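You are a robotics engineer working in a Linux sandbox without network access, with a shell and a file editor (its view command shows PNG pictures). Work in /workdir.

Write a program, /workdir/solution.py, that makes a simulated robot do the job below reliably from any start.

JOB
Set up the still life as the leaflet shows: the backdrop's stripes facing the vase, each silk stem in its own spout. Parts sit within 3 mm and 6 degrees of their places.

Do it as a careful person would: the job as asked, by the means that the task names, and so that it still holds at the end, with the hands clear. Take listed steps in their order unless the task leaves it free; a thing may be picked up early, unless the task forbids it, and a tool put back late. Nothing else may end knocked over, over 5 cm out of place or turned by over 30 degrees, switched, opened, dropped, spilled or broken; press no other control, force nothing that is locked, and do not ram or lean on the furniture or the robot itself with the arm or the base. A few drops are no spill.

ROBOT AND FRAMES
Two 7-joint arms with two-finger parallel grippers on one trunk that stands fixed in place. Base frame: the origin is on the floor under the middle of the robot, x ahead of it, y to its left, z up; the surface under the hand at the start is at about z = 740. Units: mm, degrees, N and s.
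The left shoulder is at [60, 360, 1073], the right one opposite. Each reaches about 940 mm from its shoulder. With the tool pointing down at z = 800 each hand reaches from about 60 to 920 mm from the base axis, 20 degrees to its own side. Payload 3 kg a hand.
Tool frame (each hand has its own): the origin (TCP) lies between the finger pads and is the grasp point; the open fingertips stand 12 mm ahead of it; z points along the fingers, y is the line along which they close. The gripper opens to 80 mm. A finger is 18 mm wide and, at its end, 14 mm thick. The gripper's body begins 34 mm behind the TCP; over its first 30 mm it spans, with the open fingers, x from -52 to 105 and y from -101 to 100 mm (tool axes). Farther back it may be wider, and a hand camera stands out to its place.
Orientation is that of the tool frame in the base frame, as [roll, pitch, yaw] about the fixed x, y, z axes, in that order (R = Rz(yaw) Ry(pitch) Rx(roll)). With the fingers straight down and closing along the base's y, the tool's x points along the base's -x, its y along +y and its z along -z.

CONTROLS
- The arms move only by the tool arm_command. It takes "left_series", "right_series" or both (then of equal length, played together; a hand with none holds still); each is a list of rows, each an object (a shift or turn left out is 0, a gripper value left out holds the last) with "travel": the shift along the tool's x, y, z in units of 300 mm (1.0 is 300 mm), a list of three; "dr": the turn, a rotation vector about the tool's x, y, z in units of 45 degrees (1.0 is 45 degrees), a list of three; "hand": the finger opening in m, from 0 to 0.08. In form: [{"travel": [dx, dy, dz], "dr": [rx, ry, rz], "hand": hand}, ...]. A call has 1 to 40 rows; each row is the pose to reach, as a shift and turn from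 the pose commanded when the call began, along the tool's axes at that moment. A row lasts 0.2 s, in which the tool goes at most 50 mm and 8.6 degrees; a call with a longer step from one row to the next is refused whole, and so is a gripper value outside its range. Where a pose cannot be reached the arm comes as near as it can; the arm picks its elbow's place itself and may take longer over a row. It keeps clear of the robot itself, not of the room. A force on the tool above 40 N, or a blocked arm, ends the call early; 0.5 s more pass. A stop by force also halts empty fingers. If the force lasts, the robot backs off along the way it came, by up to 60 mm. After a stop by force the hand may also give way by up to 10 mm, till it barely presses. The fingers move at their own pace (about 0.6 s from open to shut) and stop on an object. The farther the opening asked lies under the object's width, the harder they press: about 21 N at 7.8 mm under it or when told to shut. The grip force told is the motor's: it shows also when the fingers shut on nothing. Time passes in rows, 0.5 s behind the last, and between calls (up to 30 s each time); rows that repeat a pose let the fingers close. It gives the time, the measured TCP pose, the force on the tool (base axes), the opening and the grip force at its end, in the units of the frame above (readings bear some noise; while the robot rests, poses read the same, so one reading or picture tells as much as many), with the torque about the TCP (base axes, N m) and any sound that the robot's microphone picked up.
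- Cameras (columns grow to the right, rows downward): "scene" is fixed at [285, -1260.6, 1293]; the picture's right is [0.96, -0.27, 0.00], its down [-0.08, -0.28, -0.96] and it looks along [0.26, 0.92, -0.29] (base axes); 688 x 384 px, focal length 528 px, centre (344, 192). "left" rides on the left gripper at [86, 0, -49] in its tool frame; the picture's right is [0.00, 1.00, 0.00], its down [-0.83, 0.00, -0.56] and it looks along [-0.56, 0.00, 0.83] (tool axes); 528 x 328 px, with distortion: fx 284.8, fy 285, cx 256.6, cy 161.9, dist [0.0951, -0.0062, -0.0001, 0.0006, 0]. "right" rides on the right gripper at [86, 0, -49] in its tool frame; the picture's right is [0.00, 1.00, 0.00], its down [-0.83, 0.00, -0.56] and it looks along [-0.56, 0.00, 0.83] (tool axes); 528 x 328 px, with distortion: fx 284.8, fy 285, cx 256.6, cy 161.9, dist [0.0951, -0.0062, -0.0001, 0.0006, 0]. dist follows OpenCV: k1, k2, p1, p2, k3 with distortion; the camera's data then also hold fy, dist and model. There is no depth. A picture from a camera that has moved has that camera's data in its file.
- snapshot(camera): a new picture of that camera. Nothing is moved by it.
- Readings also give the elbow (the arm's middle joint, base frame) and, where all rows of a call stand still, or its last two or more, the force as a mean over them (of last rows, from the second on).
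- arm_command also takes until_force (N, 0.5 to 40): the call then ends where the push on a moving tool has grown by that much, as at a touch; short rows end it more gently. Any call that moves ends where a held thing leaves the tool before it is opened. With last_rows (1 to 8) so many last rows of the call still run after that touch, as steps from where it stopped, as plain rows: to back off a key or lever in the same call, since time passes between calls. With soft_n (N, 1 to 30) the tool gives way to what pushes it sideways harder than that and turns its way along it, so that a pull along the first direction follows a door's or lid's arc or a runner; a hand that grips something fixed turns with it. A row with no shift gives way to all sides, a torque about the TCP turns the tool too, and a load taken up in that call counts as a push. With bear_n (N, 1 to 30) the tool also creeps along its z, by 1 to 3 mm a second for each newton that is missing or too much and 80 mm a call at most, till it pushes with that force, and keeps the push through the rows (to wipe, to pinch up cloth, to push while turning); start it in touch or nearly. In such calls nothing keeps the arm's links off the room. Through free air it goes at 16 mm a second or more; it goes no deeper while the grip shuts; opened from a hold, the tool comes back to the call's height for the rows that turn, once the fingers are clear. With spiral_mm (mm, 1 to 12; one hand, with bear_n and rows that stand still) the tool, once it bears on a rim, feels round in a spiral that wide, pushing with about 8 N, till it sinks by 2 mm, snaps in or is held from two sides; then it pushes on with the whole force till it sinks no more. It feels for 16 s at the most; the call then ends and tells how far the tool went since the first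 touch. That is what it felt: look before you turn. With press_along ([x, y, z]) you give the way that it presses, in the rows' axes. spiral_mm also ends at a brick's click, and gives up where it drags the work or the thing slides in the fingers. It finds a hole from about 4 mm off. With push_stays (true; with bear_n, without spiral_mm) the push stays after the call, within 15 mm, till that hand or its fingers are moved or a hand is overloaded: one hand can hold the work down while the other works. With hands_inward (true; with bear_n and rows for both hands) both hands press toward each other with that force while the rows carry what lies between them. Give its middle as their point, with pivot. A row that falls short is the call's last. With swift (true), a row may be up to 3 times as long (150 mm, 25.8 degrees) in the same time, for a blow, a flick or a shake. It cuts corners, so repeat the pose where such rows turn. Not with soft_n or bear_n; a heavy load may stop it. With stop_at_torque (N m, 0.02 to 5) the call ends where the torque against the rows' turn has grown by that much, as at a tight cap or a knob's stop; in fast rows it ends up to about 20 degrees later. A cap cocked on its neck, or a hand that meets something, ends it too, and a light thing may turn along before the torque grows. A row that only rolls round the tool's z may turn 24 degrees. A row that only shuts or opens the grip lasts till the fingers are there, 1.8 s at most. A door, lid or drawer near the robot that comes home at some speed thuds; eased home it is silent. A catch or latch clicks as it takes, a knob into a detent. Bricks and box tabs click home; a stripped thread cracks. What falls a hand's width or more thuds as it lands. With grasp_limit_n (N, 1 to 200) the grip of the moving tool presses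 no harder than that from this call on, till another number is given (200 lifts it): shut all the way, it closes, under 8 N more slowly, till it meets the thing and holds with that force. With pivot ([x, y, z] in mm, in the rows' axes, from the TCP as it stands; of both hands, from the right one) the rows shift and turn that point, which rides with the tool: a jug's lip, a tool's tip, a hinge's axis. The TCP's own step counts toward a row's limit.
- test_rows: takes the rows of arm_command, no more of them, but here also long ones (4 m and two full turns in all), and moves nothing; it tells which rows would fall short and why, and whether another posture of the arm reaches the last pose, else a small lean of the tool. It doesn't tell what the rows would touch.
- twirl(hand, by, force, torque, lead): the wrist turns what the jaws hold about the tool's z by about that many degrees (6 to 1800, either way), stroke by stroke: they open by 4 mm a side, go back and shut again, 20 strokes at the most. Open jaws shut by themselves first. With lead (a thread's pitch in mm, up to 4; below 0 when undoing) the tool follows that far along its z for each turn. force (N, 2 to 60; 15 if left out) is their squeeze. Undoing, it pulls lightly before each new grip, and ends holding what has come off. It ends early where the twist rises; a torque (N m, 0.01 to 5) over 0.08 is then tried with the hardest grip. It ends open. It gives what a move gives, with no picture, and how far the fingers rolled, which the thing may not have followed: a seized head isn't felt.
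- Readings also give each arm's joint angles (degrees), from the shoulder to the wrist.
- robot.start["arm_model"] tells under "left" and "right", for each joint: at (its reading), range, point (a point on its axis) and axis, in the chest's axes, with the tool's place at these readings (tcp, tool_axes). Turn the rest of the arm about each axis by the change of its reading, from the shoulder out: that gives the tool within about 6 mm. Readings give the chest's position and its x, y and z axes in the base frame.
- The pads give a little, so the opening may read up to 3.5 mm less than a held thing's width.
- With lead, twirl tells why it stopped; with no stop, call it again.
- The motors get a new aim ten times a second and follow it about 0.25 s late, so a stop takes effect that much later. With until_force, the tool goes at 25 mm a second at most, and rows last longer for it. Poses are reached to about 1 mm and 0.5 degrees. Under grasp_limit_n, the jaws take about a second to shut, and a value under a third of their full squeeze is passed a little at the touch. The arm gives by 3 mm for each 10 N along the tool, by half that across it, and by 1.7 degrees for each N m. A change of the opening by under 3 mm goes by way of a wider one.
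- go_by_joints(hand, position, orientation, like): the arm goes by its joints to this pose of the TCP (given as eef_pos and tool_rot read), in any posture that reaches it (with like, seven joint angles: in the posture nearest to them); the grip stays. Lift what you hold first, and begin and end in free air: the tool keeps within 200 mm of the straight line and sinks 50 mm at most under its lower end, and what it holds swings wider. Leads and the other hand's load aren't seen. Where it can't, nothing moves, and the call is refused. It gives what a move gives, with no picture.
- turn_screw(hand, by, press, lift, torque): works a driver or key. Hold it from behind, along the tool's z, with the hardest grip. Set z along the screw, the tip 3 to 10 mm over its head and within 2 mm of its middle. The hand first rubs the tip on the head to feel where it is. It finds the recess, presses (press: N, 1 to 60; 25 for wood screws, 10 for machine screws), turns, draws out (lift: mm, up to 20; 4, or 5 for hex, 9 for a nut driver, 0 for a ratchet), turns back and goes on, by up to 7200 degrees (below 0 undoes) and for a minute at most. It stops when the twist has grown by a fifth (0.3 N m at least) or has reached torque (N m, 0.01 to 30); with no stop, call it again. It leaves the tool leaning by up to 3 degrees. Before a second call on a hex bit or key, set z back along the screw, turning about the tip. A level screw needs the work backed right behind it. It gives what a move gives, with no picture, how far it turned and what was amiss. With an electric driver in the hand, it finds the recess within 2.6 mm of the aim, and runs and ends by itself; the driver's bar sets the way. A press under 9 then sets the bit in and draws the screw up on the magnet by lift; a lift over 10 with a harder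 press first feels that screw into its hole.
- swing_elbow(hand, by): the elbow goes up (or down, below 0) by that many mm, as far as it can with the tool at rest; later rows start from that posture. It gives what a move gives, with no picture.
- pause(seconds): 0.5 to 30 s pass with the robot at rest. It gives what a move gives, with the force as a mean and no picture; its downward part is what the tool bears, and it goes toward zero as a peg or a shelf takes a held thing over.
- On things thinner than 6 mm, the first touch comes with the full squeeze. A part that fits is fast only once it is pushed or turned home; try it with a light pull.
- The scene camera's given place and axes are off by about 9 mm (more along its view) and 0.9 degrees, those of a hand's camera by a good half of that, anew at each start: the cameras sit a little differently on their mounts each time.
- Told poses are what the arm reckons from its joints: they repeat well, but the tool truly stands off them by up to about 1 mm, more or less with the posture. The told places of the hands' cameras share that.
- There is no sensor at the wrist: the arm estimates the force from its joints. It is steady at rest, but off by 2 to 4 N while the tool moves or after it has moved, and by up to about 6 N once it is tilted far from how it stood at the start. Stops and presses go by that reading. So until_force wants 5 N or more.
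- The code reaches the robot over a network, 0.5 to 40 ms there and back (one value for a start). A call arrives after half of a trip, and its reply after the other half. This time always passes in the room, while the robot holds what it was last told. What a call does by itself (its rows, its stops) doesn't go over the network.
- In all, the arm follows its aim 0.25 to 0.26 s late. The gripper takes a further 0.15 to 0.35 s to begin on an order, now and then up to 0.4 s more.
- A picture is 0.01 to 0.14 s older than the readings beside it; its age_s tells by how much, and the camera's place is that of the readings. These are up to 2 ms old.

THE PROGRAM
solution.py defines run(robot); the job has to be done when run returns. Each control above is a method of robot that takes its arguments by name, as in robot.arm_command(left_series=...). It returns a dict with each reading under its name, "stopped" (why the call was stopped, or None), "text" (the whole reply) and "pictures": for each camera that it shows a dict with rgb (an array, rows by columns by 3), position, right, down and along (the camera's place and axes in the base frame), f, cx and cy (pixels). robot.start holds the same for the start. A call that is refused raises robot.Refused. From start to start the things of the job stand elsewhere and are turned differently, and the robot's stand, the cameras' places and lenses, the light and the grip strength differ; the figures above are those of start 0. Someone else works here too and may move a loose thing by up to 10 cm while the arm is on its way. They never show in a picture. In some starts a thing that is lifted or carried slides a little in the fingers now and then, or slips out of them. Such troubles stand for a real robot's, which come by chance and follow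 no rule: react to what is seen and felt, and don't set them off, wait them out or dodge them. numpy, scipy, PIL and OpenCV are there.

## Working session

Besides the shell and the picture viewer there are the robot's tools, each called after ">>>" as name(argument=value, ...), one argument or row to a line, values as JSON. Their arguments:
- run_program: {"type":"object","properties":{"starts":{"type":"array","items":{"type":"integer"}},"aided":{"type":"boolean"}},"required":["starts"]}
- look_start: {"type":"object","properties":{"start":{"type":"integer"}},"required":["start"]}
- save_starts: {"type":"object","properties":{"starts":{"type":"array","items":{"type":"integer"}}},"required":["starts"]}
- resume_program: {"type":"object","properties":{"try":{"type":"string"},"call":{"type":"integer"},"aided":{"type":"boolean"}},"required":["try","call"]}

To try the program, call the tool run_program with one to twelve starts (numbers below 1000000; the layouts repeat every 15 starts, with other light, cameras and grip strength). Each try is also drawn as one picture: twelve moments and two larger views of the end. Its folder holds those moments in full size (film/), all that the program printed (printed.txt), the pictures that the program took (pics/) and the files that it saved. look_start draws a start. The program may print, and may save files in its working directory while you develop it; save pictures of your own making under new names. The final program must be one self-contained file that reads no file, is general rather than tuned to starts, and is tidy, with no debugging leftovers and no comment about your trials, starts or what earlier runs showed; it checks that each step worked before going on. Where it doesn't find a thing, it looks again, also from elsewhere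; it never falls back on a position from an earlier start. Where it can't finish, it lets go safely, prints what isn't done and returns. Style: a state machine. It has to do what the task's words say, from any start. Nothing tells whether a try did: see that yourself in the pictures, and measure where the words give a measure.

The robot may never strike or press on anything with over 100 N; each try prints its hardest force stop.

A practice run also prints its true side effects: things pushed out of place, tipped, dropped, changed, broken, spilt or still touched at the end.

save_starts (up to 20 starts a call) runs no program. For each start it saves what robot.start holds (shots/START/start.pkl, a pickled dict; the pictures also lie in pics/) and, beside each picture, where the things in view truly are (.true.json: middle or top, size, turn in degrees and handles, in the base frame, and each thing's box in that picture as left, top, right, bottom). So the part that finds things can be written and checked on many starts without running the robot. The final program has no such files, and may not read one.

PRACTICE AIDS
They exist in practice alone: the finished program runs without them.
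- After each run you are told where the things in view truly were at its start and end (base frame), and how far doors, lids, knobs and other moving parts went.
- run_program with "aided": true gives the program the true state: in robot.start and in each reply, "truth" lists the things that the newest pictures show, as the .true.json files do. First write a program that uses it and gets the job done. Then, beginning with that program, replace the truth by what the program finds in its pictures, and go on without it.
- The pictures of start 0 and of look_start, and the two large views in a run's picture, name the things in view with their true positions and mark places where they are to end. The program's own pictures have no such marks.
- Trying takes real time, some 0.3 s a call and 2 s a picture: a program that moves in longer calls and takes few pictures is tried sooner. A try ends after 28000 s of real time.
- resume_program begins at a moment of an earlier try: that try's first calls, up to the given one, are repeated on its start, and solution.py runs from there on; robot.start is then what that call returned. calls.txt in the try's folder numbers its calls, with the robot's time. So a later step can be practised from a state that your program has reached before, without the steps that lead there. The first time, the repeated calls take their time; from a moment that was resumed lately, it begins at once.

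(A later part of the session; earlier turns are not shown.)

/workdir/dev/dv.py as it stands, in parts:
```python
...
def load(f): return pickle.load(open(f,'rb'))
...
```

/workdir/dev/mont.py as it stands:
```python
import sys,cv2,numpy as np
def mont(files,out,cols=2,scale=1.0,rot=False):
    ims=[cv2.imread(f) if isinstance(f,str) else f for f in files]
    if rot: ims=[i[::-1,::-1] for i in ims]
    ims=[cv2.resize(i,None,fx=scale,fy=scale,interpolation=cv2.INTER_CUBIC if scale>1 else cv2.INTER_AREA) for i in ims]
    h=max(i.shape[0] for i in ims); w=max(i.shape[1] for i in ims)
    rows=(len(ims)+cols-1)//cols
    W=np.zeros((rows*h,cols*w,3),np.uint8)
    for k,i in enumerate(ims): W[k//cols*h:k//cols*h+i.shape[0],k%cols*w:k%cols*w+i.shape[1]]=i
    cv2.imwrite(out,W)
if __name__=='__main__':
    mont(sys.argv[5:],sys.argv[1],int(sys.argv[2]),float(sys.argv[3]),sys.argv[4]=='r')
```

>>> run_program(
  starts=[264,279,267,269,272,273,274,275,276,277,278,280],
  aided=true,
)

```text
start 264: the program ran to its end; ended at 516 s after 331 calls; force stops 0; side effects: none; picture: runs/031_start264/film.png
truly, at the start (base frame, mm): striped backdrop middle [705.0, 265.0, 877.0], turned 0.0 degrees; flat vase middle [624.0, -122.0, 796.0], turned 84.0 degrees; five spout lid middle [723.0, -298.0, 776.0], turned 142.0 degrees; silk fern middle [765.0, 150.0, 835.0], turned -90.0 degrees; silk daisy middle [555.0, -52.0, 762.0], turned -67.0 degrees; silk rose middle [887.0, 82.0, 758.0], turned 166.0 degrees; silk poppy middle [576.0, 57.0, 762.0], turned 7.0 degrees; silk leaf sprig middle [644.0, 150.0, 834.0], turned -90.0 degrees; still life board middle [705.0, -75.0, 766.0], turned -90.0 degrees; still life stage middle [755.0, -75.0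, 771.0], turned -90.0 degrees
truly, at the end (base frame, mm): striped backdrop middle [813.0, -75.0, 893.0], turned -90.0 degrees; flat vase middle [733.0, -73.0, 812.0], turned 90.0 degrees; five spout lid middle [732.0, -74.0, 871.0], turned 90.0 degrees; silk fern middle [623.0, -61.0, 754.0], turned 5.0 degrees; silk daisy middle [555.0, -52.0, 762.0], turned -68.0 degrees; silk rose middle [898.0, 106.0, 752.0], turned 160.0 degrees; silk poppy middle [576.0, 57.0, 762.0], turned 7.0 degrees; silk leaf sprig middle [644.0, 150.0, 834.0], turned -90.0 degrees
grasp: the fingers read 0.0 mm on the rose
choose: there is no way to take the rose
choose: there is no way to take the rose
choose: there is no way to take the rose
choose: there is no way to take the rose
the rose is not where it should be
choose: there is no way to take the rose
choose: there is no way to take the rose
choose: there is no way to take the rose
choose: there is no way to take the rose
choose: there is no way to take the rose
choose: there is no way to take the rose
Not in place: rose, daisy, poppy, sprig, fern
stage [754.6  -74.6  768.66] calls 331 real 627

start 279: the program ran to its end; ended at 522 s after 341 calls; force stops 0; side effects: none; picture: runs/031_start279/film.png
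truly, at the start (base frame, mm): striped backdrop middle [705.0, 265.0, 877.0], turned 0.0 degrees; flat vase middle [624.0, -122.0, 796.0], turned 84.0 degrees; five spout lid middle [723.0, -298.0, 776.0], turned 142.0 degrees; silk fern middle [765.0, 150.0, 835.0], turned -90.0 degrees; silk daisy middle [555.0, -52.0, 762.0], turned -67.0 degrees; silk rose middle [887.0, 82.0, 758.0], turned 166.0 degrees; silk poppy middle [576.0, 57.0, 762.0], turned 7.0 degrees; silk leaf sprig middle [644.0, 150.0, 834.0], turned -90.0 degrees; still life stage middle [755.0, -75.0, 771.0], turned -90.0 degrees
truly, at the end (base frame, mm): striped backdrop middle [811.0, -75.0, 893.0], turned -90.0 degrees; flat vase middle [733.0, -75.0, 812.0], turned 89.0 degrees; five spout lid middle [734.0, -75.0, 871.0], turned 89.0 degrees; silk fern middle [627.0, -65.0, 767.0], turned 26.0 degrees; silk daisy middle [555.0, -52.0, 762.0], turned -68.0 degrees; silk rose middle [879.0, 104.0, 758.0], turned 146.0 degrees; silk poppy middle [576.0, 57.0, 762.0], turned 7.0 degrees; silk leaf sprig middle [644.0, 150.0, 834.0], turned -90.0 degrees
the fern is not where it should be
the rose is not where it should be
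choose: there is no way to take the rose
choose: there is no way to take the rose
choose: there is no way to take the rose
choose: there is no way to take the rose
choose: there is no way to take the rose
choose: there is no way to take the rose
choose: there is no way to take the rose
choose: there is no way to take the rose
choose: there is no way to take the rose
choose: there is no way to take the rose
choose: there is no way to take the rose
Not in place: rose, daisy, poppy, sprig, fern
stage [754.86 -73.8  767.85] calls 341 real 645

start 267: the program ran to its end; ended at 647 s after 443 calls; force stops 0; side effects: none; picture: runs/031_start267/film.png
truly, at the start (base frame, mm): striped backdrop middle [705.0, 364.0, 877.0], turned 0.0 degrees; flat vase middle [725.0, -300.0, 796.0], turned 95.0 degrees; five spout lid middle [623.0, 14.0, 776.0], turned 71.0 degrees; silk fern middle [765.0, 250.0, 835.0], turned -90.0 degrees; silk daisy middle [831.0, 283.0, 759.0], turned 77.0 degrees; silk rose middle [576.0, 149.0, 759.0], turned 168.0 degrees; silk poppy middle [692.0, 400.0, 815.0], turned 36.0 degrees; silk leaf sprig middle [644.0, 250.0, 834.0], turned -90.0 degrees; still life board middle [705.0, 25.0, 766.0], turned -90.0 degrees; still life stage middle [755.0, 25.0, 771.0], turned -90.0 degrees
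truly, at the end (base frame, mm): striped backdrop middle [813.0, 24.0, 893.0], turned -90.0 degrees; flat vase middle [733.0, 26.0, 812.0], turned 90.0 degrees; five spout lid middle [733.0, 26.0, 871.0], turned 90.0 degrees; silk fern middle [765.0, 250.0, 835.0], turned -90.0 degrees; silk daisy middle [831.0, 283.0, 759.0], turned 77.0 degrees; silk rose middle [730.0, 28.0, 934.0], turned 6.0 degrees; silk poppy middle [680.0, -182.0, 765.0], turned -83.0 degrees; silk leaf sprig middle [644.0, 250.0, 834.0], turned -90.0 degrees
choose: there is no way to take the daisy
choose: there is no way to take the daisy
choose: there is no way to take the daisy
choose: there is no way to take the daisy
choose: there is no way to take the daisy
choose: there is no way to take the daisy
choose: there is no way to take the daisy
choose: there is no way to take the daisy
choose: there is no way to take the daisy
choose: there is no way to take the daisy
choose: there is no way to take the daisy
choose: there is no way to take the daisy
choose: there is no way to take the daisy
choose: there is no way to take the daisy
Not in place: daisy, poppy, sprig, fern
stage [754.98  24.63 768.46] calls 443 real 806

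start 269: the program ran to its end; ended at 1060 s after 732 calls; force stops 0; side effects: none; picture: runs/031_start269/film.png
truly, at the start (base frame, mm): striped backdrop middle [605.0, 365.0, 877.0], turned 0.0 degrees; flat vase middle [676.0, -193.0, 796.0], turned 69.0 degrees; five spout lid middle [515.0, -106.0, 776.0], turned -46.0 degrees; silk fern middle [665.0, 250.0, 835.0], turned -90.0 degrees; silk daisy middle [528.0, 12.0, 765.0], turned 2.0 degrees; silk rose middle [801.0, 108.0, 752.0], turned 179.0 degrees; silk poppy middle [536.0, 117.0, 764.0], turned 106.0 degrees; silk leaf sprig middle [544.0, 250.0, 834.0], turned -90.0 degrees; still life stage middle [655.0, 25.0, 771.0], turned -90.0 degrees; still life board middle [605.0, 25.0, 766.0], turned -90.0 degrees
truly, at the end (base frame, mm): striped backdrop middle [719.0, 25.0, 893.0], turned -90.0 degrees; flat vase middle [633.0, 25.0, 812.0], turned 86.0 degrees; five spout lid middle [633.0, 25.0, 871.0], turned 85.0 degrees; silk fern middle [665.0, 250.0, 835.0], turned -90.0 degrees; silk daisy middle [636.0, 67.0, 935.0], turned 79.0 degrees; silk rose middle [629.0, 28.0, 934.0], turned -15.0 degrees; silk poppy middle [626.0, -16.0, 938.0], turned 6.0 degrees; silk leaf sprig middle [634.0, -205.0, 755.0], turned 70.0 degrees
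the rose is not where it should be
carry: the right arm was stopped on its way: stopped (right hand): the held thing left the tool; the commanded pose is now the measured one
the rose is not where it should be
align: the rose does not come in line
align: the rose does not come in line
align: the rose is not to be made out in the hand
the rose is not where it should be
align: the sprig is not to be made out in the hand
align: the sprig is not to be made out in the hand
align: the sprig is not to be made out in the hand
carry: the sprig has slipped out
the sprig is not where it should be
recover: the right arm was stopped on its way: stopped (right hand): the held thing left the tool; the commanded pose is now the measured one
choose: there is no way to take the sprig
choose: there is no way to take the sprig
choose: there is no way to take the sprig
choose: there is no way to take the sprig
choose: there is no way to take the sprig
choose: there is no way to take the sprig
choose: there is no way to take the sprig
choose: there is no way to take the sprig
choose: there is no way to take the sprig
choose: there is no way to take the sprig
choose: there is no way to take the sprig
choose: there is no way to take the sprig
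choose: there is no way to take the sprig
Not in place: sprig, fern
stage [654.88  24.89 769.23] calls 732 real 1251

start 272: the program ran to its end; ended at 1173 s after 785 calls; force stops 0; side effects: none; picture: runs/031_start272/film.png
truly, at the start (base frame, mm): striped backdrop middle [705.0, 365.0, 877.0], turned 0.0 degrees; flat vase middle [769.0, -263.0, 796.0], turned 178.0 degrees; five spout lid middle [544.0, -181.0, 776.0], turned -120.0 degrees; silk fern middle [765.0, 250.0, 835.0], turned -90.0 degrees; silk daisy middle [569.0, 177.0, 759.0], turned -36.0 degrees; silk rose middle [587.0, 4.0, 765.0], turned -140.0 degrees; silk poppy middle [587.0, 74.0, 758.0], turned -179.0 degrees; silk leaf sprig middle [644.0, 250.0, 834.0], turned -90.0 degrees; still life stage middle [755.0, 25.0, 771.0], turned -90.0 degrees; still life board middle [705.0, 25.0, 766.0], turned -90.0 degrees
truly, at the end (base frame, mm): striped backdrop middle [815.0, 25.0, 893.0], turned -90.0 degrees; flat vase middle [670.0, -4.0, 793.0], turned 103.0 degrees; five spout lid middle [554.0, -93.0, 768.0], turned 129.0 degrees; silk fern middle [765.0, 250.0, 835.0], turned -90.0 degrees; silk daisy middle [594.0, -68.0, 765.0], turned 180.0 degrees; silk rose middle [726.0, 35.0, 835.0], turned 36.0 degrees; silk poppy middle [587.0, 74.0, 758.0], turned -179.0 degrees; silk leaf sprig middle [644.0, 250.0, 834.0], turned -90.0 degrees
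the vase is not where it should be
align: the lid is not to be seen at its place
align: the daisy is not to be made out in the hand
align: the lid is not to be seen at its place
grasp: the hand meets something on its way to the daisy
the daisy is not where it should be
grasp: the hand meets something on its way to the daisy
grasp: the hand meets something on its way to the daisy
grasp: the hand meets something on its way to the daisy
grasp: the hand meets something on its way to the daisy
align: the lid is not to be seen at its place
align: the lid is not to be seen at its place
align: the lid is not to be seen at its place
align: the lid is not to be seen at its place
align: the lid is not to be seen at its place
align: the lid is not to be seen at its place
align: the lid is not to be seen at its place
align: the lid is not to be seen at its place
align: the lid is not to be seen at its place
grasp: the hand meets something on its way to the daisy
the daisy is not where it should be
Not in place: daisy, poppy, sprig, fern
stage [755.32  25.39 767.94] calls 785 real 1371

start 273: the program ran to its end; ended at 990 s after 659 calls; force stops 0; side effects: none; picture: runs/031_start273/film.png
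truly, at the start (base frame, mm): striped backdrop middle [605.0, 365.0, 877.0], turned 0.0 degrees; flat vase middle [651.0, -301.0, 796.0], turned 97.0 degrees; five spout lid middle [488.0, -308.0, 776.0], turned -138.0 degrees; silk fern middle [665.0, 250.0, 835.0], turned -90.0 degrees; silk daisy middle [432.0, 173.0, 754.0], turned 110.0 degrees; silk rose middle [783.0, 209.0, 757.0], turned -31.0 degrees; silk poppy middle [610.0, 288.0, 766.0], turned -63.0 degrees; silk leaf sprig middle [544.0, 250.0, 834.0], turned -90.0 degrees; flower leaflet middle [912.0, -243.0, 873.0], turned -91.0 degrees; still life stage middle [655.0, 25.0, 771.0], turned -90.0 degrees; still life board middle [605.0, 25.0, 766.0], turned -90.0 degrees
truly, at the end (base frame, mm): striped backdrop middle [713.0, 25.0, 893.0], turned -90.0 degrees; flat vase middle [633.0, 24.0, 812.0], turned 90.0 degrees; five spout lid middle [633.0, 23.0, 871.0], turned 90.0 degrees; silk fern middle [634.0, 100.0, 928.0], turned -87.0 degrees; silk daisy middle [633.0, 64.0, 935.0], turned 105.0 degrees; silk rose middle [632.0, 21.0, 934.0], turned 168.0 degrees; silk poppy middle [633.0, -20.0, 937.0], turned -4.0 degrees; silk leaf sprig middle [633.0, -53.0, 927.0], turned -93.0 degrees
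the vase is not where it should be
The still life is set up.
stage [654.41  25.4  768.55] calls 659 real 1158

start 274: the program ran to its end; ended at 828 s after 534 calls; force stops 0; side effects: none; picture: runs/031_start274/film.png
truly, at the start (base frame, mm): striped backdrop middle [605.0, 415.0, 877.0], turned 0.0 degrees; flat vase middle [476.0, -116.0, 796.0], turned 132.0 degrees; five spout lid middle [499.0, -245.0, 776.0], turned -159.0 degrees; silk fern middle [665.0, 300.0, 835.0], turned -90.0 degrees; silk daisy middle [686.0, 497.0, 753.0], turned 89.0 degrees; silk rose middle [474.0, 199.0, 759.0], turned 107.0 degrees; silk poppy middle [755.0, 367.0, 759.0], turned -171.0 degrees; silk leaf sprig middle [544.0, 300.0, 834.0], turned -90.0 degrees; still life stage middle [655.0, 75.0, 771.0], turned -90.0 degrees; still life board middle [605.0, 75.0, 766.0], turned -90.0 degrees; flower leaflet middle [898.0, -189.0, 873.0], turned -91.0 degrees
truly, at the end (base frame, mm): striped backdrop middle [713.0, 76.0, 893.0], turned -90.0 degrees; flat vase middle [633.0, 73.0, 812.0], turned 90.0 degrees; five spout lid middle [633.0, 73.0, 871.0], turned 91.0 degrees; silk fern middle [634.0, 149.0, 928.0], turned -90.0 degrees; silk daisy middle [632.0, 115.0, 935.0], turned 22.0 degrees; silk rose middle [631.0, 76.0, 934.0], turned -6.0 degrees; silk poppy middle [633.0, 30.0, 937.0], turned -12.0 degrees; silk leaf sprig middle [634.0, -3.0, 927.0], turned -88.0 degrees
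The still life is set up.
stage [655.07  75.6  768.05] calls 534 real 1019

start 275: the program ran to its end; ended at 1043 s after 690 calls; force stops 0; side effects: none; picture: runs/031_start275/film.png
truly, at the start (base frame, mm): striped backdrop middle [655.0, 265.0, 877.0], turned 0.0 degrees; flat vase middle [504.0, -232.0, 796.0], turned 19.0 degrees; five spout lid middle [469.0, -123.0, 771.0], turned -68.0 degrees; silk fern middle [715.0, 150.0, 835.0], turned -90.0 degrees; silk daisy middle [487.0, 6.0, 759.0], turned 179.0 degrees; silk rose middle [581.0, 0.0, 765.0], turned 71.0 degrees; silk poppy middle [848.0, -22.0, 759.0], turned -12.0 degrees; silk leaf sprig middle [594.0, 150.0, 834.0], turned -90.0 degrees; still life stage middle [705.0, -75.0, 771.0], turned -90.0 degrees
truly, at the end (base frame, mm): striped backdrop middle [765.0, -75.0, 893.0], turned -90.0 degrees; flat vase middle [683.0, -73.0, 812.0], turned 90.0 degrees; five spout lid middle [683.0, -73.0, 871.0], turned 89.0 degrees; silk fern middle [684.0, 4.0, 928.0], turned -90.0 degrees; silk daisy middle [684.0, -32.0, 935.0], turned -150.0 degrees; silk rose middle [681.0, -71.0, 934.0], turned 15.0 degrees; silk poppy middle [683.0, -115.0, 938.0], turned 128.0 degrees; silk leaf sprig middle [682.0, -149.0, 927.0], turned -90.0 degrees
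the poppy is not where it should be
The still life is set up.
stage [704.32 -74.76 767.39] calls 690 real 1250

start 276: the program ran to its end; ended at 810 s after 527 calls; force stops 0; side effects: none; picture: runs/031_start276/film.png
truly, at the start (base frame, mm): striped backdrop middle [555.0, 415.0, 877.0], turned 0.0 degrees; flat vase middle [613.0, -291.0, 796.0], turned 86.0 degrees; five spout lid middle [432.0, -243.0, 776.0], turned -118.0 degrees; silk fern middle [615.0, 300.0, 835.0], turned -90.0 degrees; silk daisy middle [397.0, 97.0, 759.0], turned -47.0 degrees; silk rose middle [647.0, 371.0, 819.0], turned -174.0 degrees; silk poppy middle [389.0, 143.0, 759.0], turned 60.0 degrees; silk leaf sprig middle [494.0, 300.0, 834.0], turned -90.0 degrees; still life stage middle [605.0, 75.0, 771.0], turned -90.0 degrees; still life board middle [555.0, 75.0, 766.0], turned -90.0 degrees
truly, at the end (base frame, mm): striped backdrop middle [665.0, 75.0, 893.0], turned -90.0 degrees; flat vase middle [583.0, 74.0, 812.0], turned 90.0 degrees; five spout lid middle [582.0, 74.0, 871.0], turned 90.0 degrees; silk fern middle [582.0, 150.0, 928.0], turned -84.0 degrees; silk daisy middle [583.0, 115.0, 935.0], turned -131.0 degrees; silk rose middle [580.0, 75.0, 934.0], turned 70.0 degrees; silk poppy middle [582.0, 31.0, 937.0], turned 21.0 degrees; silk leaf sprig middle [582.0, -2.0, 927.0], turned -92.0 degrees
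The still life is set up.
stage [604.78  74.98 767.74] calls 527 real 1041

start 277: the program ran to its end; ended at 822 s after 532 calls; force stops 0; side effects: none; picture: runs/031_start277/film.png
truly, at the start (base frame, mm): striped backdrop middle [605.0, 365.0, 877.0], turned 0.0 degrees; flat vase middle [508.0, -35.0, 796.0], turned 168.0 degrees; five spout lid middle [565.0, -283.0, 776.0], turned -55.0 degrees; silk fern middle [665.0, 250.0, 835.0], turned -90.0 degrees; silk daisy middle [521.0, 318.0, 826.0], turned -12.0 degrees; silk rose middle [529.0, 131.0, 765.0], turned 90.0 degrees; silk poppy middle [819.0, 161.0, 753.0], turned 42.0 degrees; silk leaf sprig middle [544.0, 250.0, 833.0], turned -93.0 degrees; still life stage middle [655.0, 25.0, 771.0], turned -90.0 degrees; still life board middle [605.0, 25.0, 766.0], turned -90.0 degrees
truly, at the end (base frame, mm): striped backdrop middle [715.0, 25.0, 893.0], turned -90.0 degrees; flat vase middle [633.0, 27.0, 812.0], turned 91.0 degrees; five spout lid middle [632.0, 26.0, 871.0], turned 91.0 degrees; silk fern middle [631.0, 103.0, 928.0], turned -86.0 degrees; silk daisy middle [631.0, 68.0, 935.0], turned 15.0 degrees; silk rose middle [628.0, 24.0, 934.0], turned 3.0 degrees; silk poppy middle [633.0, -16.0, 938.0], turned 133.0 degrees; silk leaf sprig middle [633.0, -50.0, 927.0], turned -88.0 degrees
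The still life is set up.
stage [655.72  24.65 768.3 ] calls 532 real 1010

start 278: the program ran to its end; ended at 997 s after 667 calls; force stops 0; side effects: none; picture: runs/031_start278/film.png
truly, at the start (base frame, mm): striped backdrop middle [605.0, 215.0, 877.0], turned 0.0 degrees; flat vase middle [742.0, -362.0, 796.0], turned -121.0 degrees; five spout lid middle [797.0, -224.0, 768.0], turned 89.0 degrees; silk fern middle [665.0, 100.0, 835.0], turned -90.0 degrees; silk daisy middle [425.0, -26.0, 753.0], turned 94.0 degrees; silk rose middle [829.0, 158.0, 751.0], turned 60.0 degrees; silk poppy middle [527.0, -142.0, 772.0], turned 142.0 degrees; silk leaf sprig middle [544.0, 100.0, 834.0], turned -90.0 degrees; still life stage middle [655.0, -125.0, 771.0], turned -90.0 degrees; still life board middle [605.0, -125.0, 766.0], turned -90.0 degrees
truly, at the end (base frame, mm): striped backdrop middle [713.0, -126.0, 893.0], turned -90.0 degrees; flat vase middle [633.0, -127.0, 812.0], turned -90.0 degrees; five spout lid middle [633.0, -127.0, 871.0], turned 90.0 degrees; silk fern middle [633.0, -50.0, 928.0], turned -86.0 degrees; silk daisy middle [633.0, -86.0, 935.0], turned 88.0 degrees; silk rose middle [631.0, -130.0, 934.0], turned 122.0 degrees; silk poppy middle [632.0, -170.0, 937.0], turned 7.0 degrees; silk leaf sprig middle [632.0, -203.0, 926.0], turned -87.0 degrees
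The still life is set up.
stage [ 654.71 -124.77  767.7 ] calls 667 real 1236

start 280: the program ran to its end; ended at 973 s after 636 calls; force stops 0; side effects: none; picture: runs/031_start280/film.png
truly, at the start (base frame, mm): striped backdrop middle [605.0, 215.0, 877.0], turned 0.0 degrees; flat vase middle [621.0, -494.0, 796.0], turned 1.0 degrees; five spout lid middle [677.0, -395.0, 776.0], turned -75.0 degrees; silk fern middle [665.0, 100.0, 835.0], turned -90.0 degrees; silk daisy middle [495.0, -195.0, 765.0], turned -169.0 degrees; silk rose middle [527.0, 18.0, 819.0], turned -104.0 degrees; silk poppy middle [541.0, -124.0, 764.0], turned 85.0 degrees; silk leaf sprig middle [544.0, 100.0, 834.0], turned -90.0 degrees; still life stage middle [655.0, -125.0, 771.0], turned -90.0 degrees; still life board middle [605.0, -125.0, 766.0], turned -90.0 degrees
truly, at the end (base frame, mm): striped backdrop middle [715.0, -124.0, 893.0], turned -90.0 degrees; flat vase middle [633.0, -126.0, 812.0], turned 90.0 degrees; five spout lid middle [633.0, -126.0, 871.0], turned -89.0 degrees; silk fern middle [632.0, -49.0, 928.0], turned -91.0 degrees; silk daisy middle [632.0, -85.0, 935.0], turned 108.0 degrees; silk rose middle [635.0, -123.0, 934.0], turned 97.0 degrees; silk poppy middle [634.0, -169.0, 937.0], turned 15.0 degrees; silk leaf sprig middle [634.0, -202.0, 927.0], turned -88.0 degrees
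The still life is set up.
stage [ 654.46 -125.64  767.95] calls 636 real 1176
```

```bash
cd /workdir/dev; cat lg; grep -v "fit#\|view \|cmd \|swing\|^inspect_part\|^grasp\|^leave\|^check\|^choose\|^search" ../runs/031_start272/debug.txt | cut -c1-190 | sed -n 18,75p
```

```text
#!/bin/bash
# lg RUN from-pattern lines [width]
awk -v p="$2" '$0~p{f=1} f' /workdir/runs/*$1/debug.txt | grep -v 'fit#.* rod ' | sed 's/  */ /g; s/\[ /[/g; s/ \]/]/g; s/stopped in row/STOP row/; s/the force on the tool changed by as much as was asked.*//' | head -$3 | cut -c1-${4:-130}
  .    true silk fern [  9.7 224.6  67.1] -90.0 0
fetch #74 t120 r139 cpu16 backdrop left seat c99 o22 hold[  0.  60. 228.] z[ 0.   -0.42 -0.91]
carry #82 t136 r154 cpu16 backdrop left seat c99 o22 hold[ -0.5  59.5 228.2] z[ 0.   -0.42 -0.91]
align #86 t143 r165 cpu16 
insert #97 t160 r200 cpu20 backdrop left seat c99 o22 hold[ -0.1  58.4 229.4] z[-0.   -0.42 -0.91]
  . place backdrop [58.3 -0.4  0.1] z[0. 0. 1.] y[-0.01  1.   -0.  ] SEATED [0.3 0.7]
  .    true striped backdrop [ 57.7  -0.4 125.1] -90.0 0
fetch #127 t199 r249 cpu21 vase right seat c60 o12 hold[ 0.  0. 84.] z[-0. -0. -1.]
  . MOVED flat vase [  13.7 -288.4   28.1] 178.0 -> [  51.7 -230.4   28.1] -179.0 0
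!! the vase is not where it should be
  . place vase [  56.3 -231.7  -18.9] z[-0.01  0.    1.  ] y[-1.   -0.02 -0.01]  [245.3  89. ]
  .    true flat vase [  51.7 -230.4   28.1] -179.0 0
fetch #166 t249 r301 cpu24 vase right seat c62 o12 hold[ 0.  0. 84.] z[-0. -0. -1.]
carry #174 t265 r316 cpu24 vase right seat c62 o12 hold[ 0.3 -0.6 83.8] z[-0. -0. -1.]
align #179 t273 r323 cpu24 
insert #193 t292 r354 cpu27 vase right seat c62 o12 hold[ 0.3 -0.6 83.2] z[-0. -0. -1.]
  . place vase [-20.6   1.2   0.5] z[0. 0. 1.] y[-0.01  1.   -0.  ] SEATED [1.9 0.4]
  .    true flat vase [-21.3   0.6  44.1] 90.0 0
fetch #216 t327 r390 cpu29 lid right seat c51 o21 hold[  0.6 -45.6  41.8] z[ 0.35  0.22 -0.91]
carry #224 t340 r407 cpu29 lid right seat c51 o21 hold[  0.1 -45.6  42.1] z[ 0.35  0.23 -0.91]
align #229 t348 r421 cpu29 
insert #242 t366 r459 cpu32 lid right seat c51 o21 hold[  0.3 -45.8  41.3] z[ 0.34  0.23 -0.91]
  . place lid [-20.8   0.8  81.4] z[-0.  0.  1.] y[-0.01  1.   -0.  ] SEATED [1.  0.3]
  .    true five spout lid [-21.3   0.6 103.1] 90.0 0
fetch #264 t398 r500 cpu35 rose left seat c89 o11 hold[-4.9  0.  65.9] z[ 0.98  0.   -0.17]
carry #272 t411 r517 cpu35 rose left seat c89 o11 hold[-5.4 -0.2 66.2] z[ 0.98 -0.   -0.17]
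align #277 t419 r530 cpu35 
insert #292 t436 r556 cpu37 rose left seat c89 o11 hold[-8.  -0.2 67. ] z[ 0.99 -0.   -0.12]
  . place rose [-21.7   0.8  97.8] z[-0.    0.03  1.  ] y[ 0.1   0.99 -0.03] SEATED [0.7 1.7]
  .    true silk rose [-23.3   2.6 166.1] -7.0 2
  .    true small rose gouache pot [ 76.7 726.6  -7.9] -99.0 0
fetch #322 t493 r615 cpu42 daisy right ASIDE c56 o11 hold[ -7.   0. 113.] z[1. 0. 0.]
carry #331 t511 r634 cpu42 daisy right ASIDE c56 o11 hold[ -7.6  -0.1 113.2] z[1.   0.01 0.  ]
lay_down #337 t520 r647 cpu43 
  . place daisy [-152.9 -130.6  -13.4] z[ 0.71 -0.69  0.15] y[0.68 0.73 0.1 ]  [225.7  94.1]
  .    true silk daisy [ -99.3 -182.4   -2.9] 78.0 82
fetch #354 t550 r680 cpu45 daisy left seat c99 o11 hold[-4.9  0.  51.9] z[ 0.98  0.   -0.17]
carry #362 t563 r692 cpu45 daisy left seat c99 o11 hold[-5.   0.2 51.9] z[ 0.99 -0.01 -0.17]
  . MOVED silk rose [-23.3   2.6 166.1] -7.0 -> [-21.3   2.6 166.1] -7.0 3
  . MOVED silk rose [-21.3   2.6 166.1] -7.0 -> [-20.3   3.6 166.1] -7.0 4
  . MOVED striped backdrop [ 57.7  -0.4 125.1] -90.0 -> [ 87.7   0.6 124.1] -90.0 13
  . MOVED flat vase [-21.3   0.6  44.1] 90.0 -> [-10.3   0.6  59.1] 90.0 9
  . MOVED five spout lid [-21.3   0.6 103.1] 90.0 -> [ -1.3   0.6 117.1] 90.0 9
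  . MOVED silk rose [-20.3   3.6 166.1] -7.0 -> [ 10.7  -0.4 178.1] -5.0 13
  . MOVED still life stage [-0.3 -0.4  3.1] -90.0 -> [ 3.7 -0.4 15.1] -90.0 9
align #367 t573 r710 cpu45 
  . MOVED striped backdrop [ 87.7   0.6 124.1] -90.0 -> [ 87.7  -0.4 125.1] -90.0 13
!! align: the lid is not to be seen at its place
recover #376 t584 r738 cpu47 
carry #376 t584 r738 cpu47 daisy left seat c99 o11 hold[-5.   0.2 51.9] z[ 0.99 -0.01 -0.17]
  . MOVED still life stage [ 3.7 -0.4 15.1] -90.0 -> [ 4.7 -0.4 14.1] -90.0 9
align #378 t590 r751 cpu47 
  . MOVED flat vase [-10.3   0.6  59.1] 90.0 -> [-10.3   1.6  58.1] 90.0 9
!! align: the daisy is not to be made out in the hand
recover #387 t601 r782 cpu49 
carry #387 t601 r782 cpu49 daisy left seat c99 o11 hold[-5.   0.2 51.9] z[ 0.99 -0.01 -0.17]
  . MOVED flat vase [-10.3   1.6  58.1] 90.0 -> [-9.3  1.6 57.1] 90.0 8
align #389 t606 r794 cpu49 
```

```bash
cd /workdir/dev; ./lg 031_start272 '^fetch #354' 34 170; sed -n 355,372p ../runs/031_start272/calls.txt | cut -c1-200
```

```text
fetch #354 t550 r680 cpu45 daisy left seat c99 o11 hold[-4.9 0. 51.9] z[0.98 0. -0.17]
 . #355 cmd left rows5 op10.8 F[-0.6, 1.3, -1.6] 
 . view 87 left az-44 el58 eye [-177. -108. 106.]
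 . fit#93 daisy v[85, 86, 87] sh0.99 met[136, 136, 132] d[-0.3 -0. 0.] r[0. 0. -0.] [-153. -130.8 -13.3] z[0.71 -0.69 0.15] y[0.7 0.72 -0.]
 . fit#94 daisy v[85, 86, 87] sh0.99 met[133, 136, 136] d[-0.7 -0. -0.2] r[0. -0.1 0.] [-153.3 -130.6 -12.6] z[0.71 -0.69 0.15] y[0.7 0.72 -0.]
grasp #358 t556 r685 cpu45 
 . #359 cmd left rows4 op10.8 F[0.0, -1.0, -1.6] 
 . #360 cmd left rows9 op10.8 F[0.1, -0.8, 0.0] 
 . #361 cmd left rows5 op4.2 F[0.4, -1.3, 0.0] 
 . #362 cmd left rows6 op4.2 F[-0.6, -2.3, -1.4] 
carry #362 t563 r692 cpu45 daisy left seat c99 o11 hold[-5. 0.2 51.9] z[0.99 -0.01 -0.17]
 . #363 swing left to [-118. -169. 108.] err1 extra+0.1 op4.2 
 . #364 swing left to [-149. -132. 159.] err1 extra+0.0 op4.2 
 . MOVED silk rose [-23.3 2.6 166.1] -7.0 -> [-21.3 2.6 166.1] -7.0 3
 . #365 swing left to [-133. -42. 169.] err1 extra+0.1 op4.2 
 . MOVED silk rose [-21.3 2.6 166.1] -7.0 -> [-20.3 3.6 166.1] -7.0 4
 . #366 swing left to [-155. 29. 168.] err1 extra+0.4 op4.2 
 . MOVED striped backdrop [57.7 -0.4 125.1] -90.0 -> [87.7 0.6 124.1] -90.0 13
 . MOVED flat vase [-21.3 0.6 44.1] 90.0 -> [-10.3 0.6 59.1] 90.0 9
 . MOVED five spout lid [-21.3 0.6 103.1] 90.0 -> [-1.3 0.6 117.1] 90.0 9
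 . MOVED silk rose [-20.3 3.6 166.1] -7.0 -> [10.7 -0.4 178.1] -5.0 13
 . MOVED still life stage [-0.3 -0.4 3.1] -90.0 -> [3.7 -0.4 15.1] -90.0 9
 . #367 swing left to [-21. 60. 235.] err0 extra+0.4 op3.9 
align #367 t573 r710 cpu45 
 . MOVED striped backdrop [87.7 0.6 124.1] -90.0 -> [87.7 -0.4 125.1] -90.0 13
 . view 88 right az60 el10 eye [-146. -184. 184.]
 . view 89 right az30 el10 eye [-283. -120. 194.]
 . view 90 left az14 el-21 eye [-95. 18. 134.]
 . fit#95 lid v[88, 89, 90] sh0.17 met[21, 34, 0] d[0.1 -0.5 -0.] r[0. 0. 0.2] [-20.9 0.1 80.5] z[0. 0. 1.] y[-0.01 1. -0.]
!! align: the lid is not to be seen at its place
recover #376 t584 r738 cpu47 
carry #376 t584 r738 cpu47 daisy left seat c99 o11 hold[-5. 0.2 51.9] z[0.99 -0.01 -0.17]
 . MOVED still life stage [3.7 -0.4 15.1] -90.0 -> [4.7 -0.4 14.1] -90.0 9
 . #378 swing left to [-22. 59. 235.] err0 extra+0.1 op3.9 
355 552.3 s arm_command
356 554.9 s go_by_joints
357 555.9 s pause
358 556.0 s snapshot
359 557.4 s arm_command
360 559.7 s arm_command
361 561.6 s arm_command
362 563.4 s arm_command
363 565.5 s go_by_joints
364 567.0 s go_by_joints
365 568.8 s go_by_joints
366 570.9 s go_by_joints
367 572.9 s go_by_joints
368 574.0 s pause
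369 577.8 s go_by_joints
370 578.9 s pause
371 578.9 s snapshot
372 581.9 s go_by_joints
```

View /workdir/runs/031_start272/film.png

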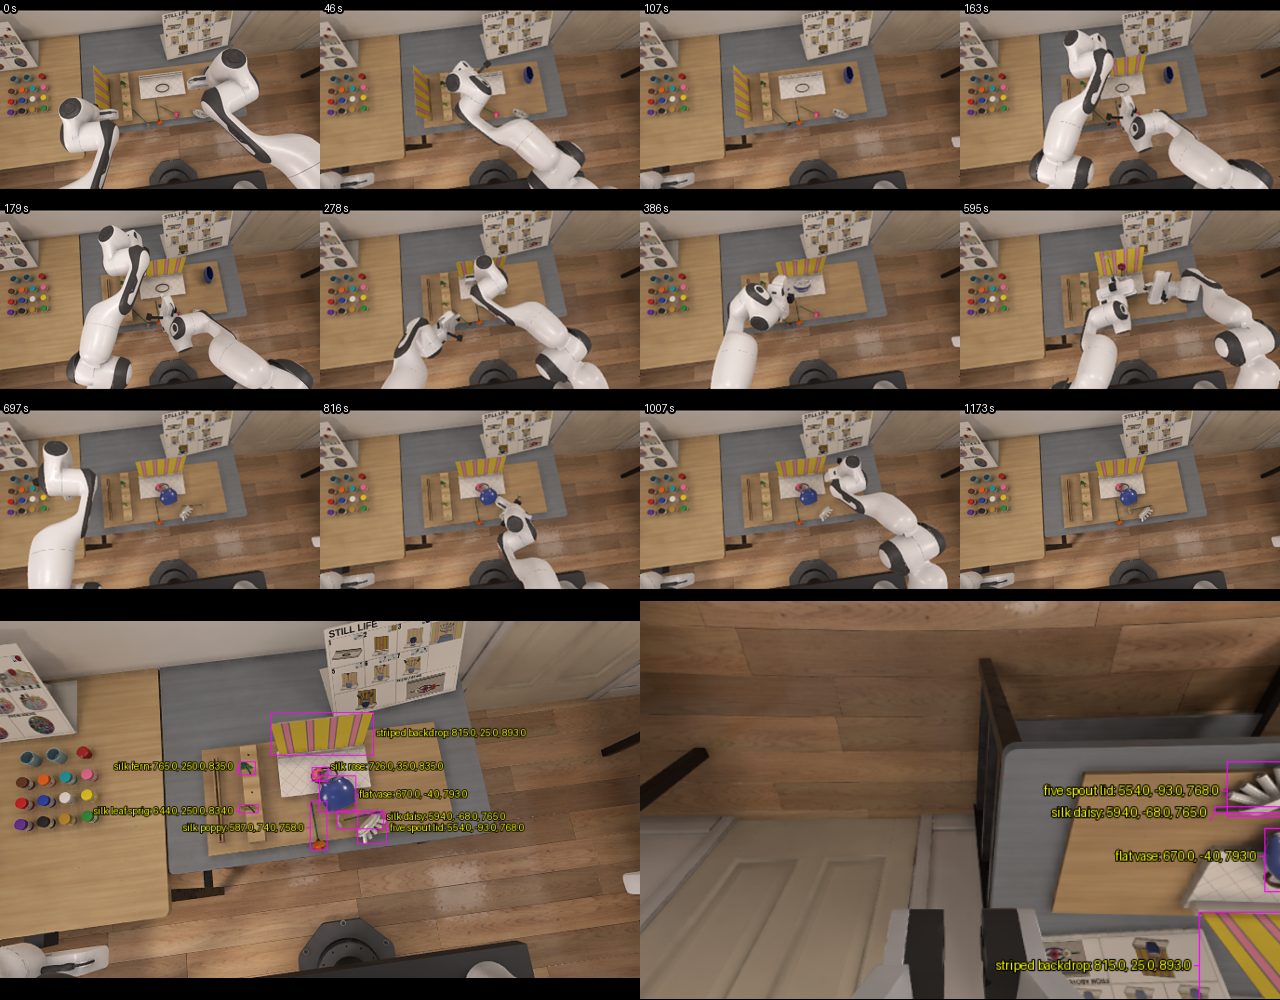

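```bash
cd /workdir/dev; cat > vv.py <<'E'
# vv.py RUN scale cols n n n...  plain views
from dv import *
import sys
ims=[cv2.resize(load(f'/workdir/runs/{sys.argv[1]}/v{int(n):03}.pkl')['raw'][:,:,::-1].copy(),None,fx=float(sys.argv[2]),fy=float(sys.argv[2])) for n in sys.argv[4:]]
c=int(sys.argv[3]); ims+=[ims[0]*0]*(-len(ims)%c)
cv2.imwrite('/tmp/o.png',np.concatenate([np.concatenate(ims[k:k+c],1) for k in range(0,len(ims),c)]))
E
python3 vv.py 031_start272 1.1 2 88 89
```

```text
(no output)
```

View /tmp/o.png

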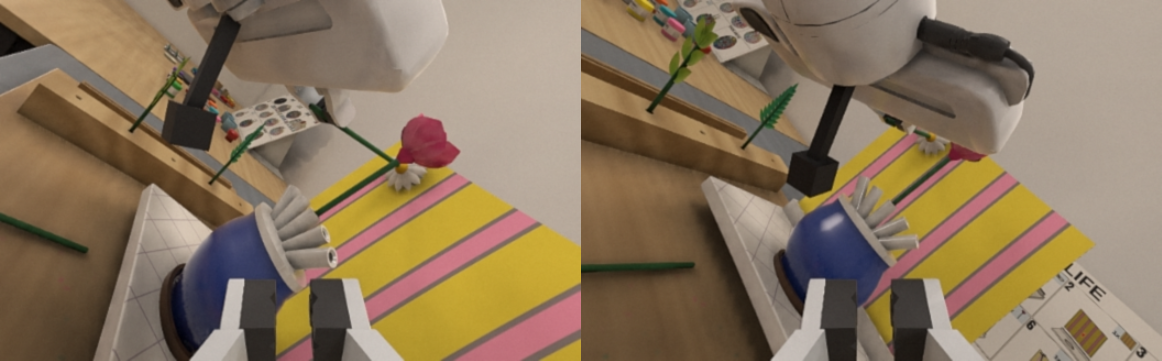

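```bash
cd /workdir; wc -l dev/src/*.py; ls runs | tail -15
```

```text
   109 dev/src/a_head.py
   426 dev/src/b_arm.py
   311 dev/src/c_view.py
   327 dev/src/d_parts.py
   188 dev/src/e_find.py
   247 dev/src/f_bench.py
   257 dev/src/g_plan.py
   381 dev/src/h_job.py
  2246 total
030_start259
030_start261
030_start263
031_start264
031_start267
031_start269
031_start272
031_start273
031_start274
031_start275
031_start276
031_start277
031_start278
031_start279
031_start280
```

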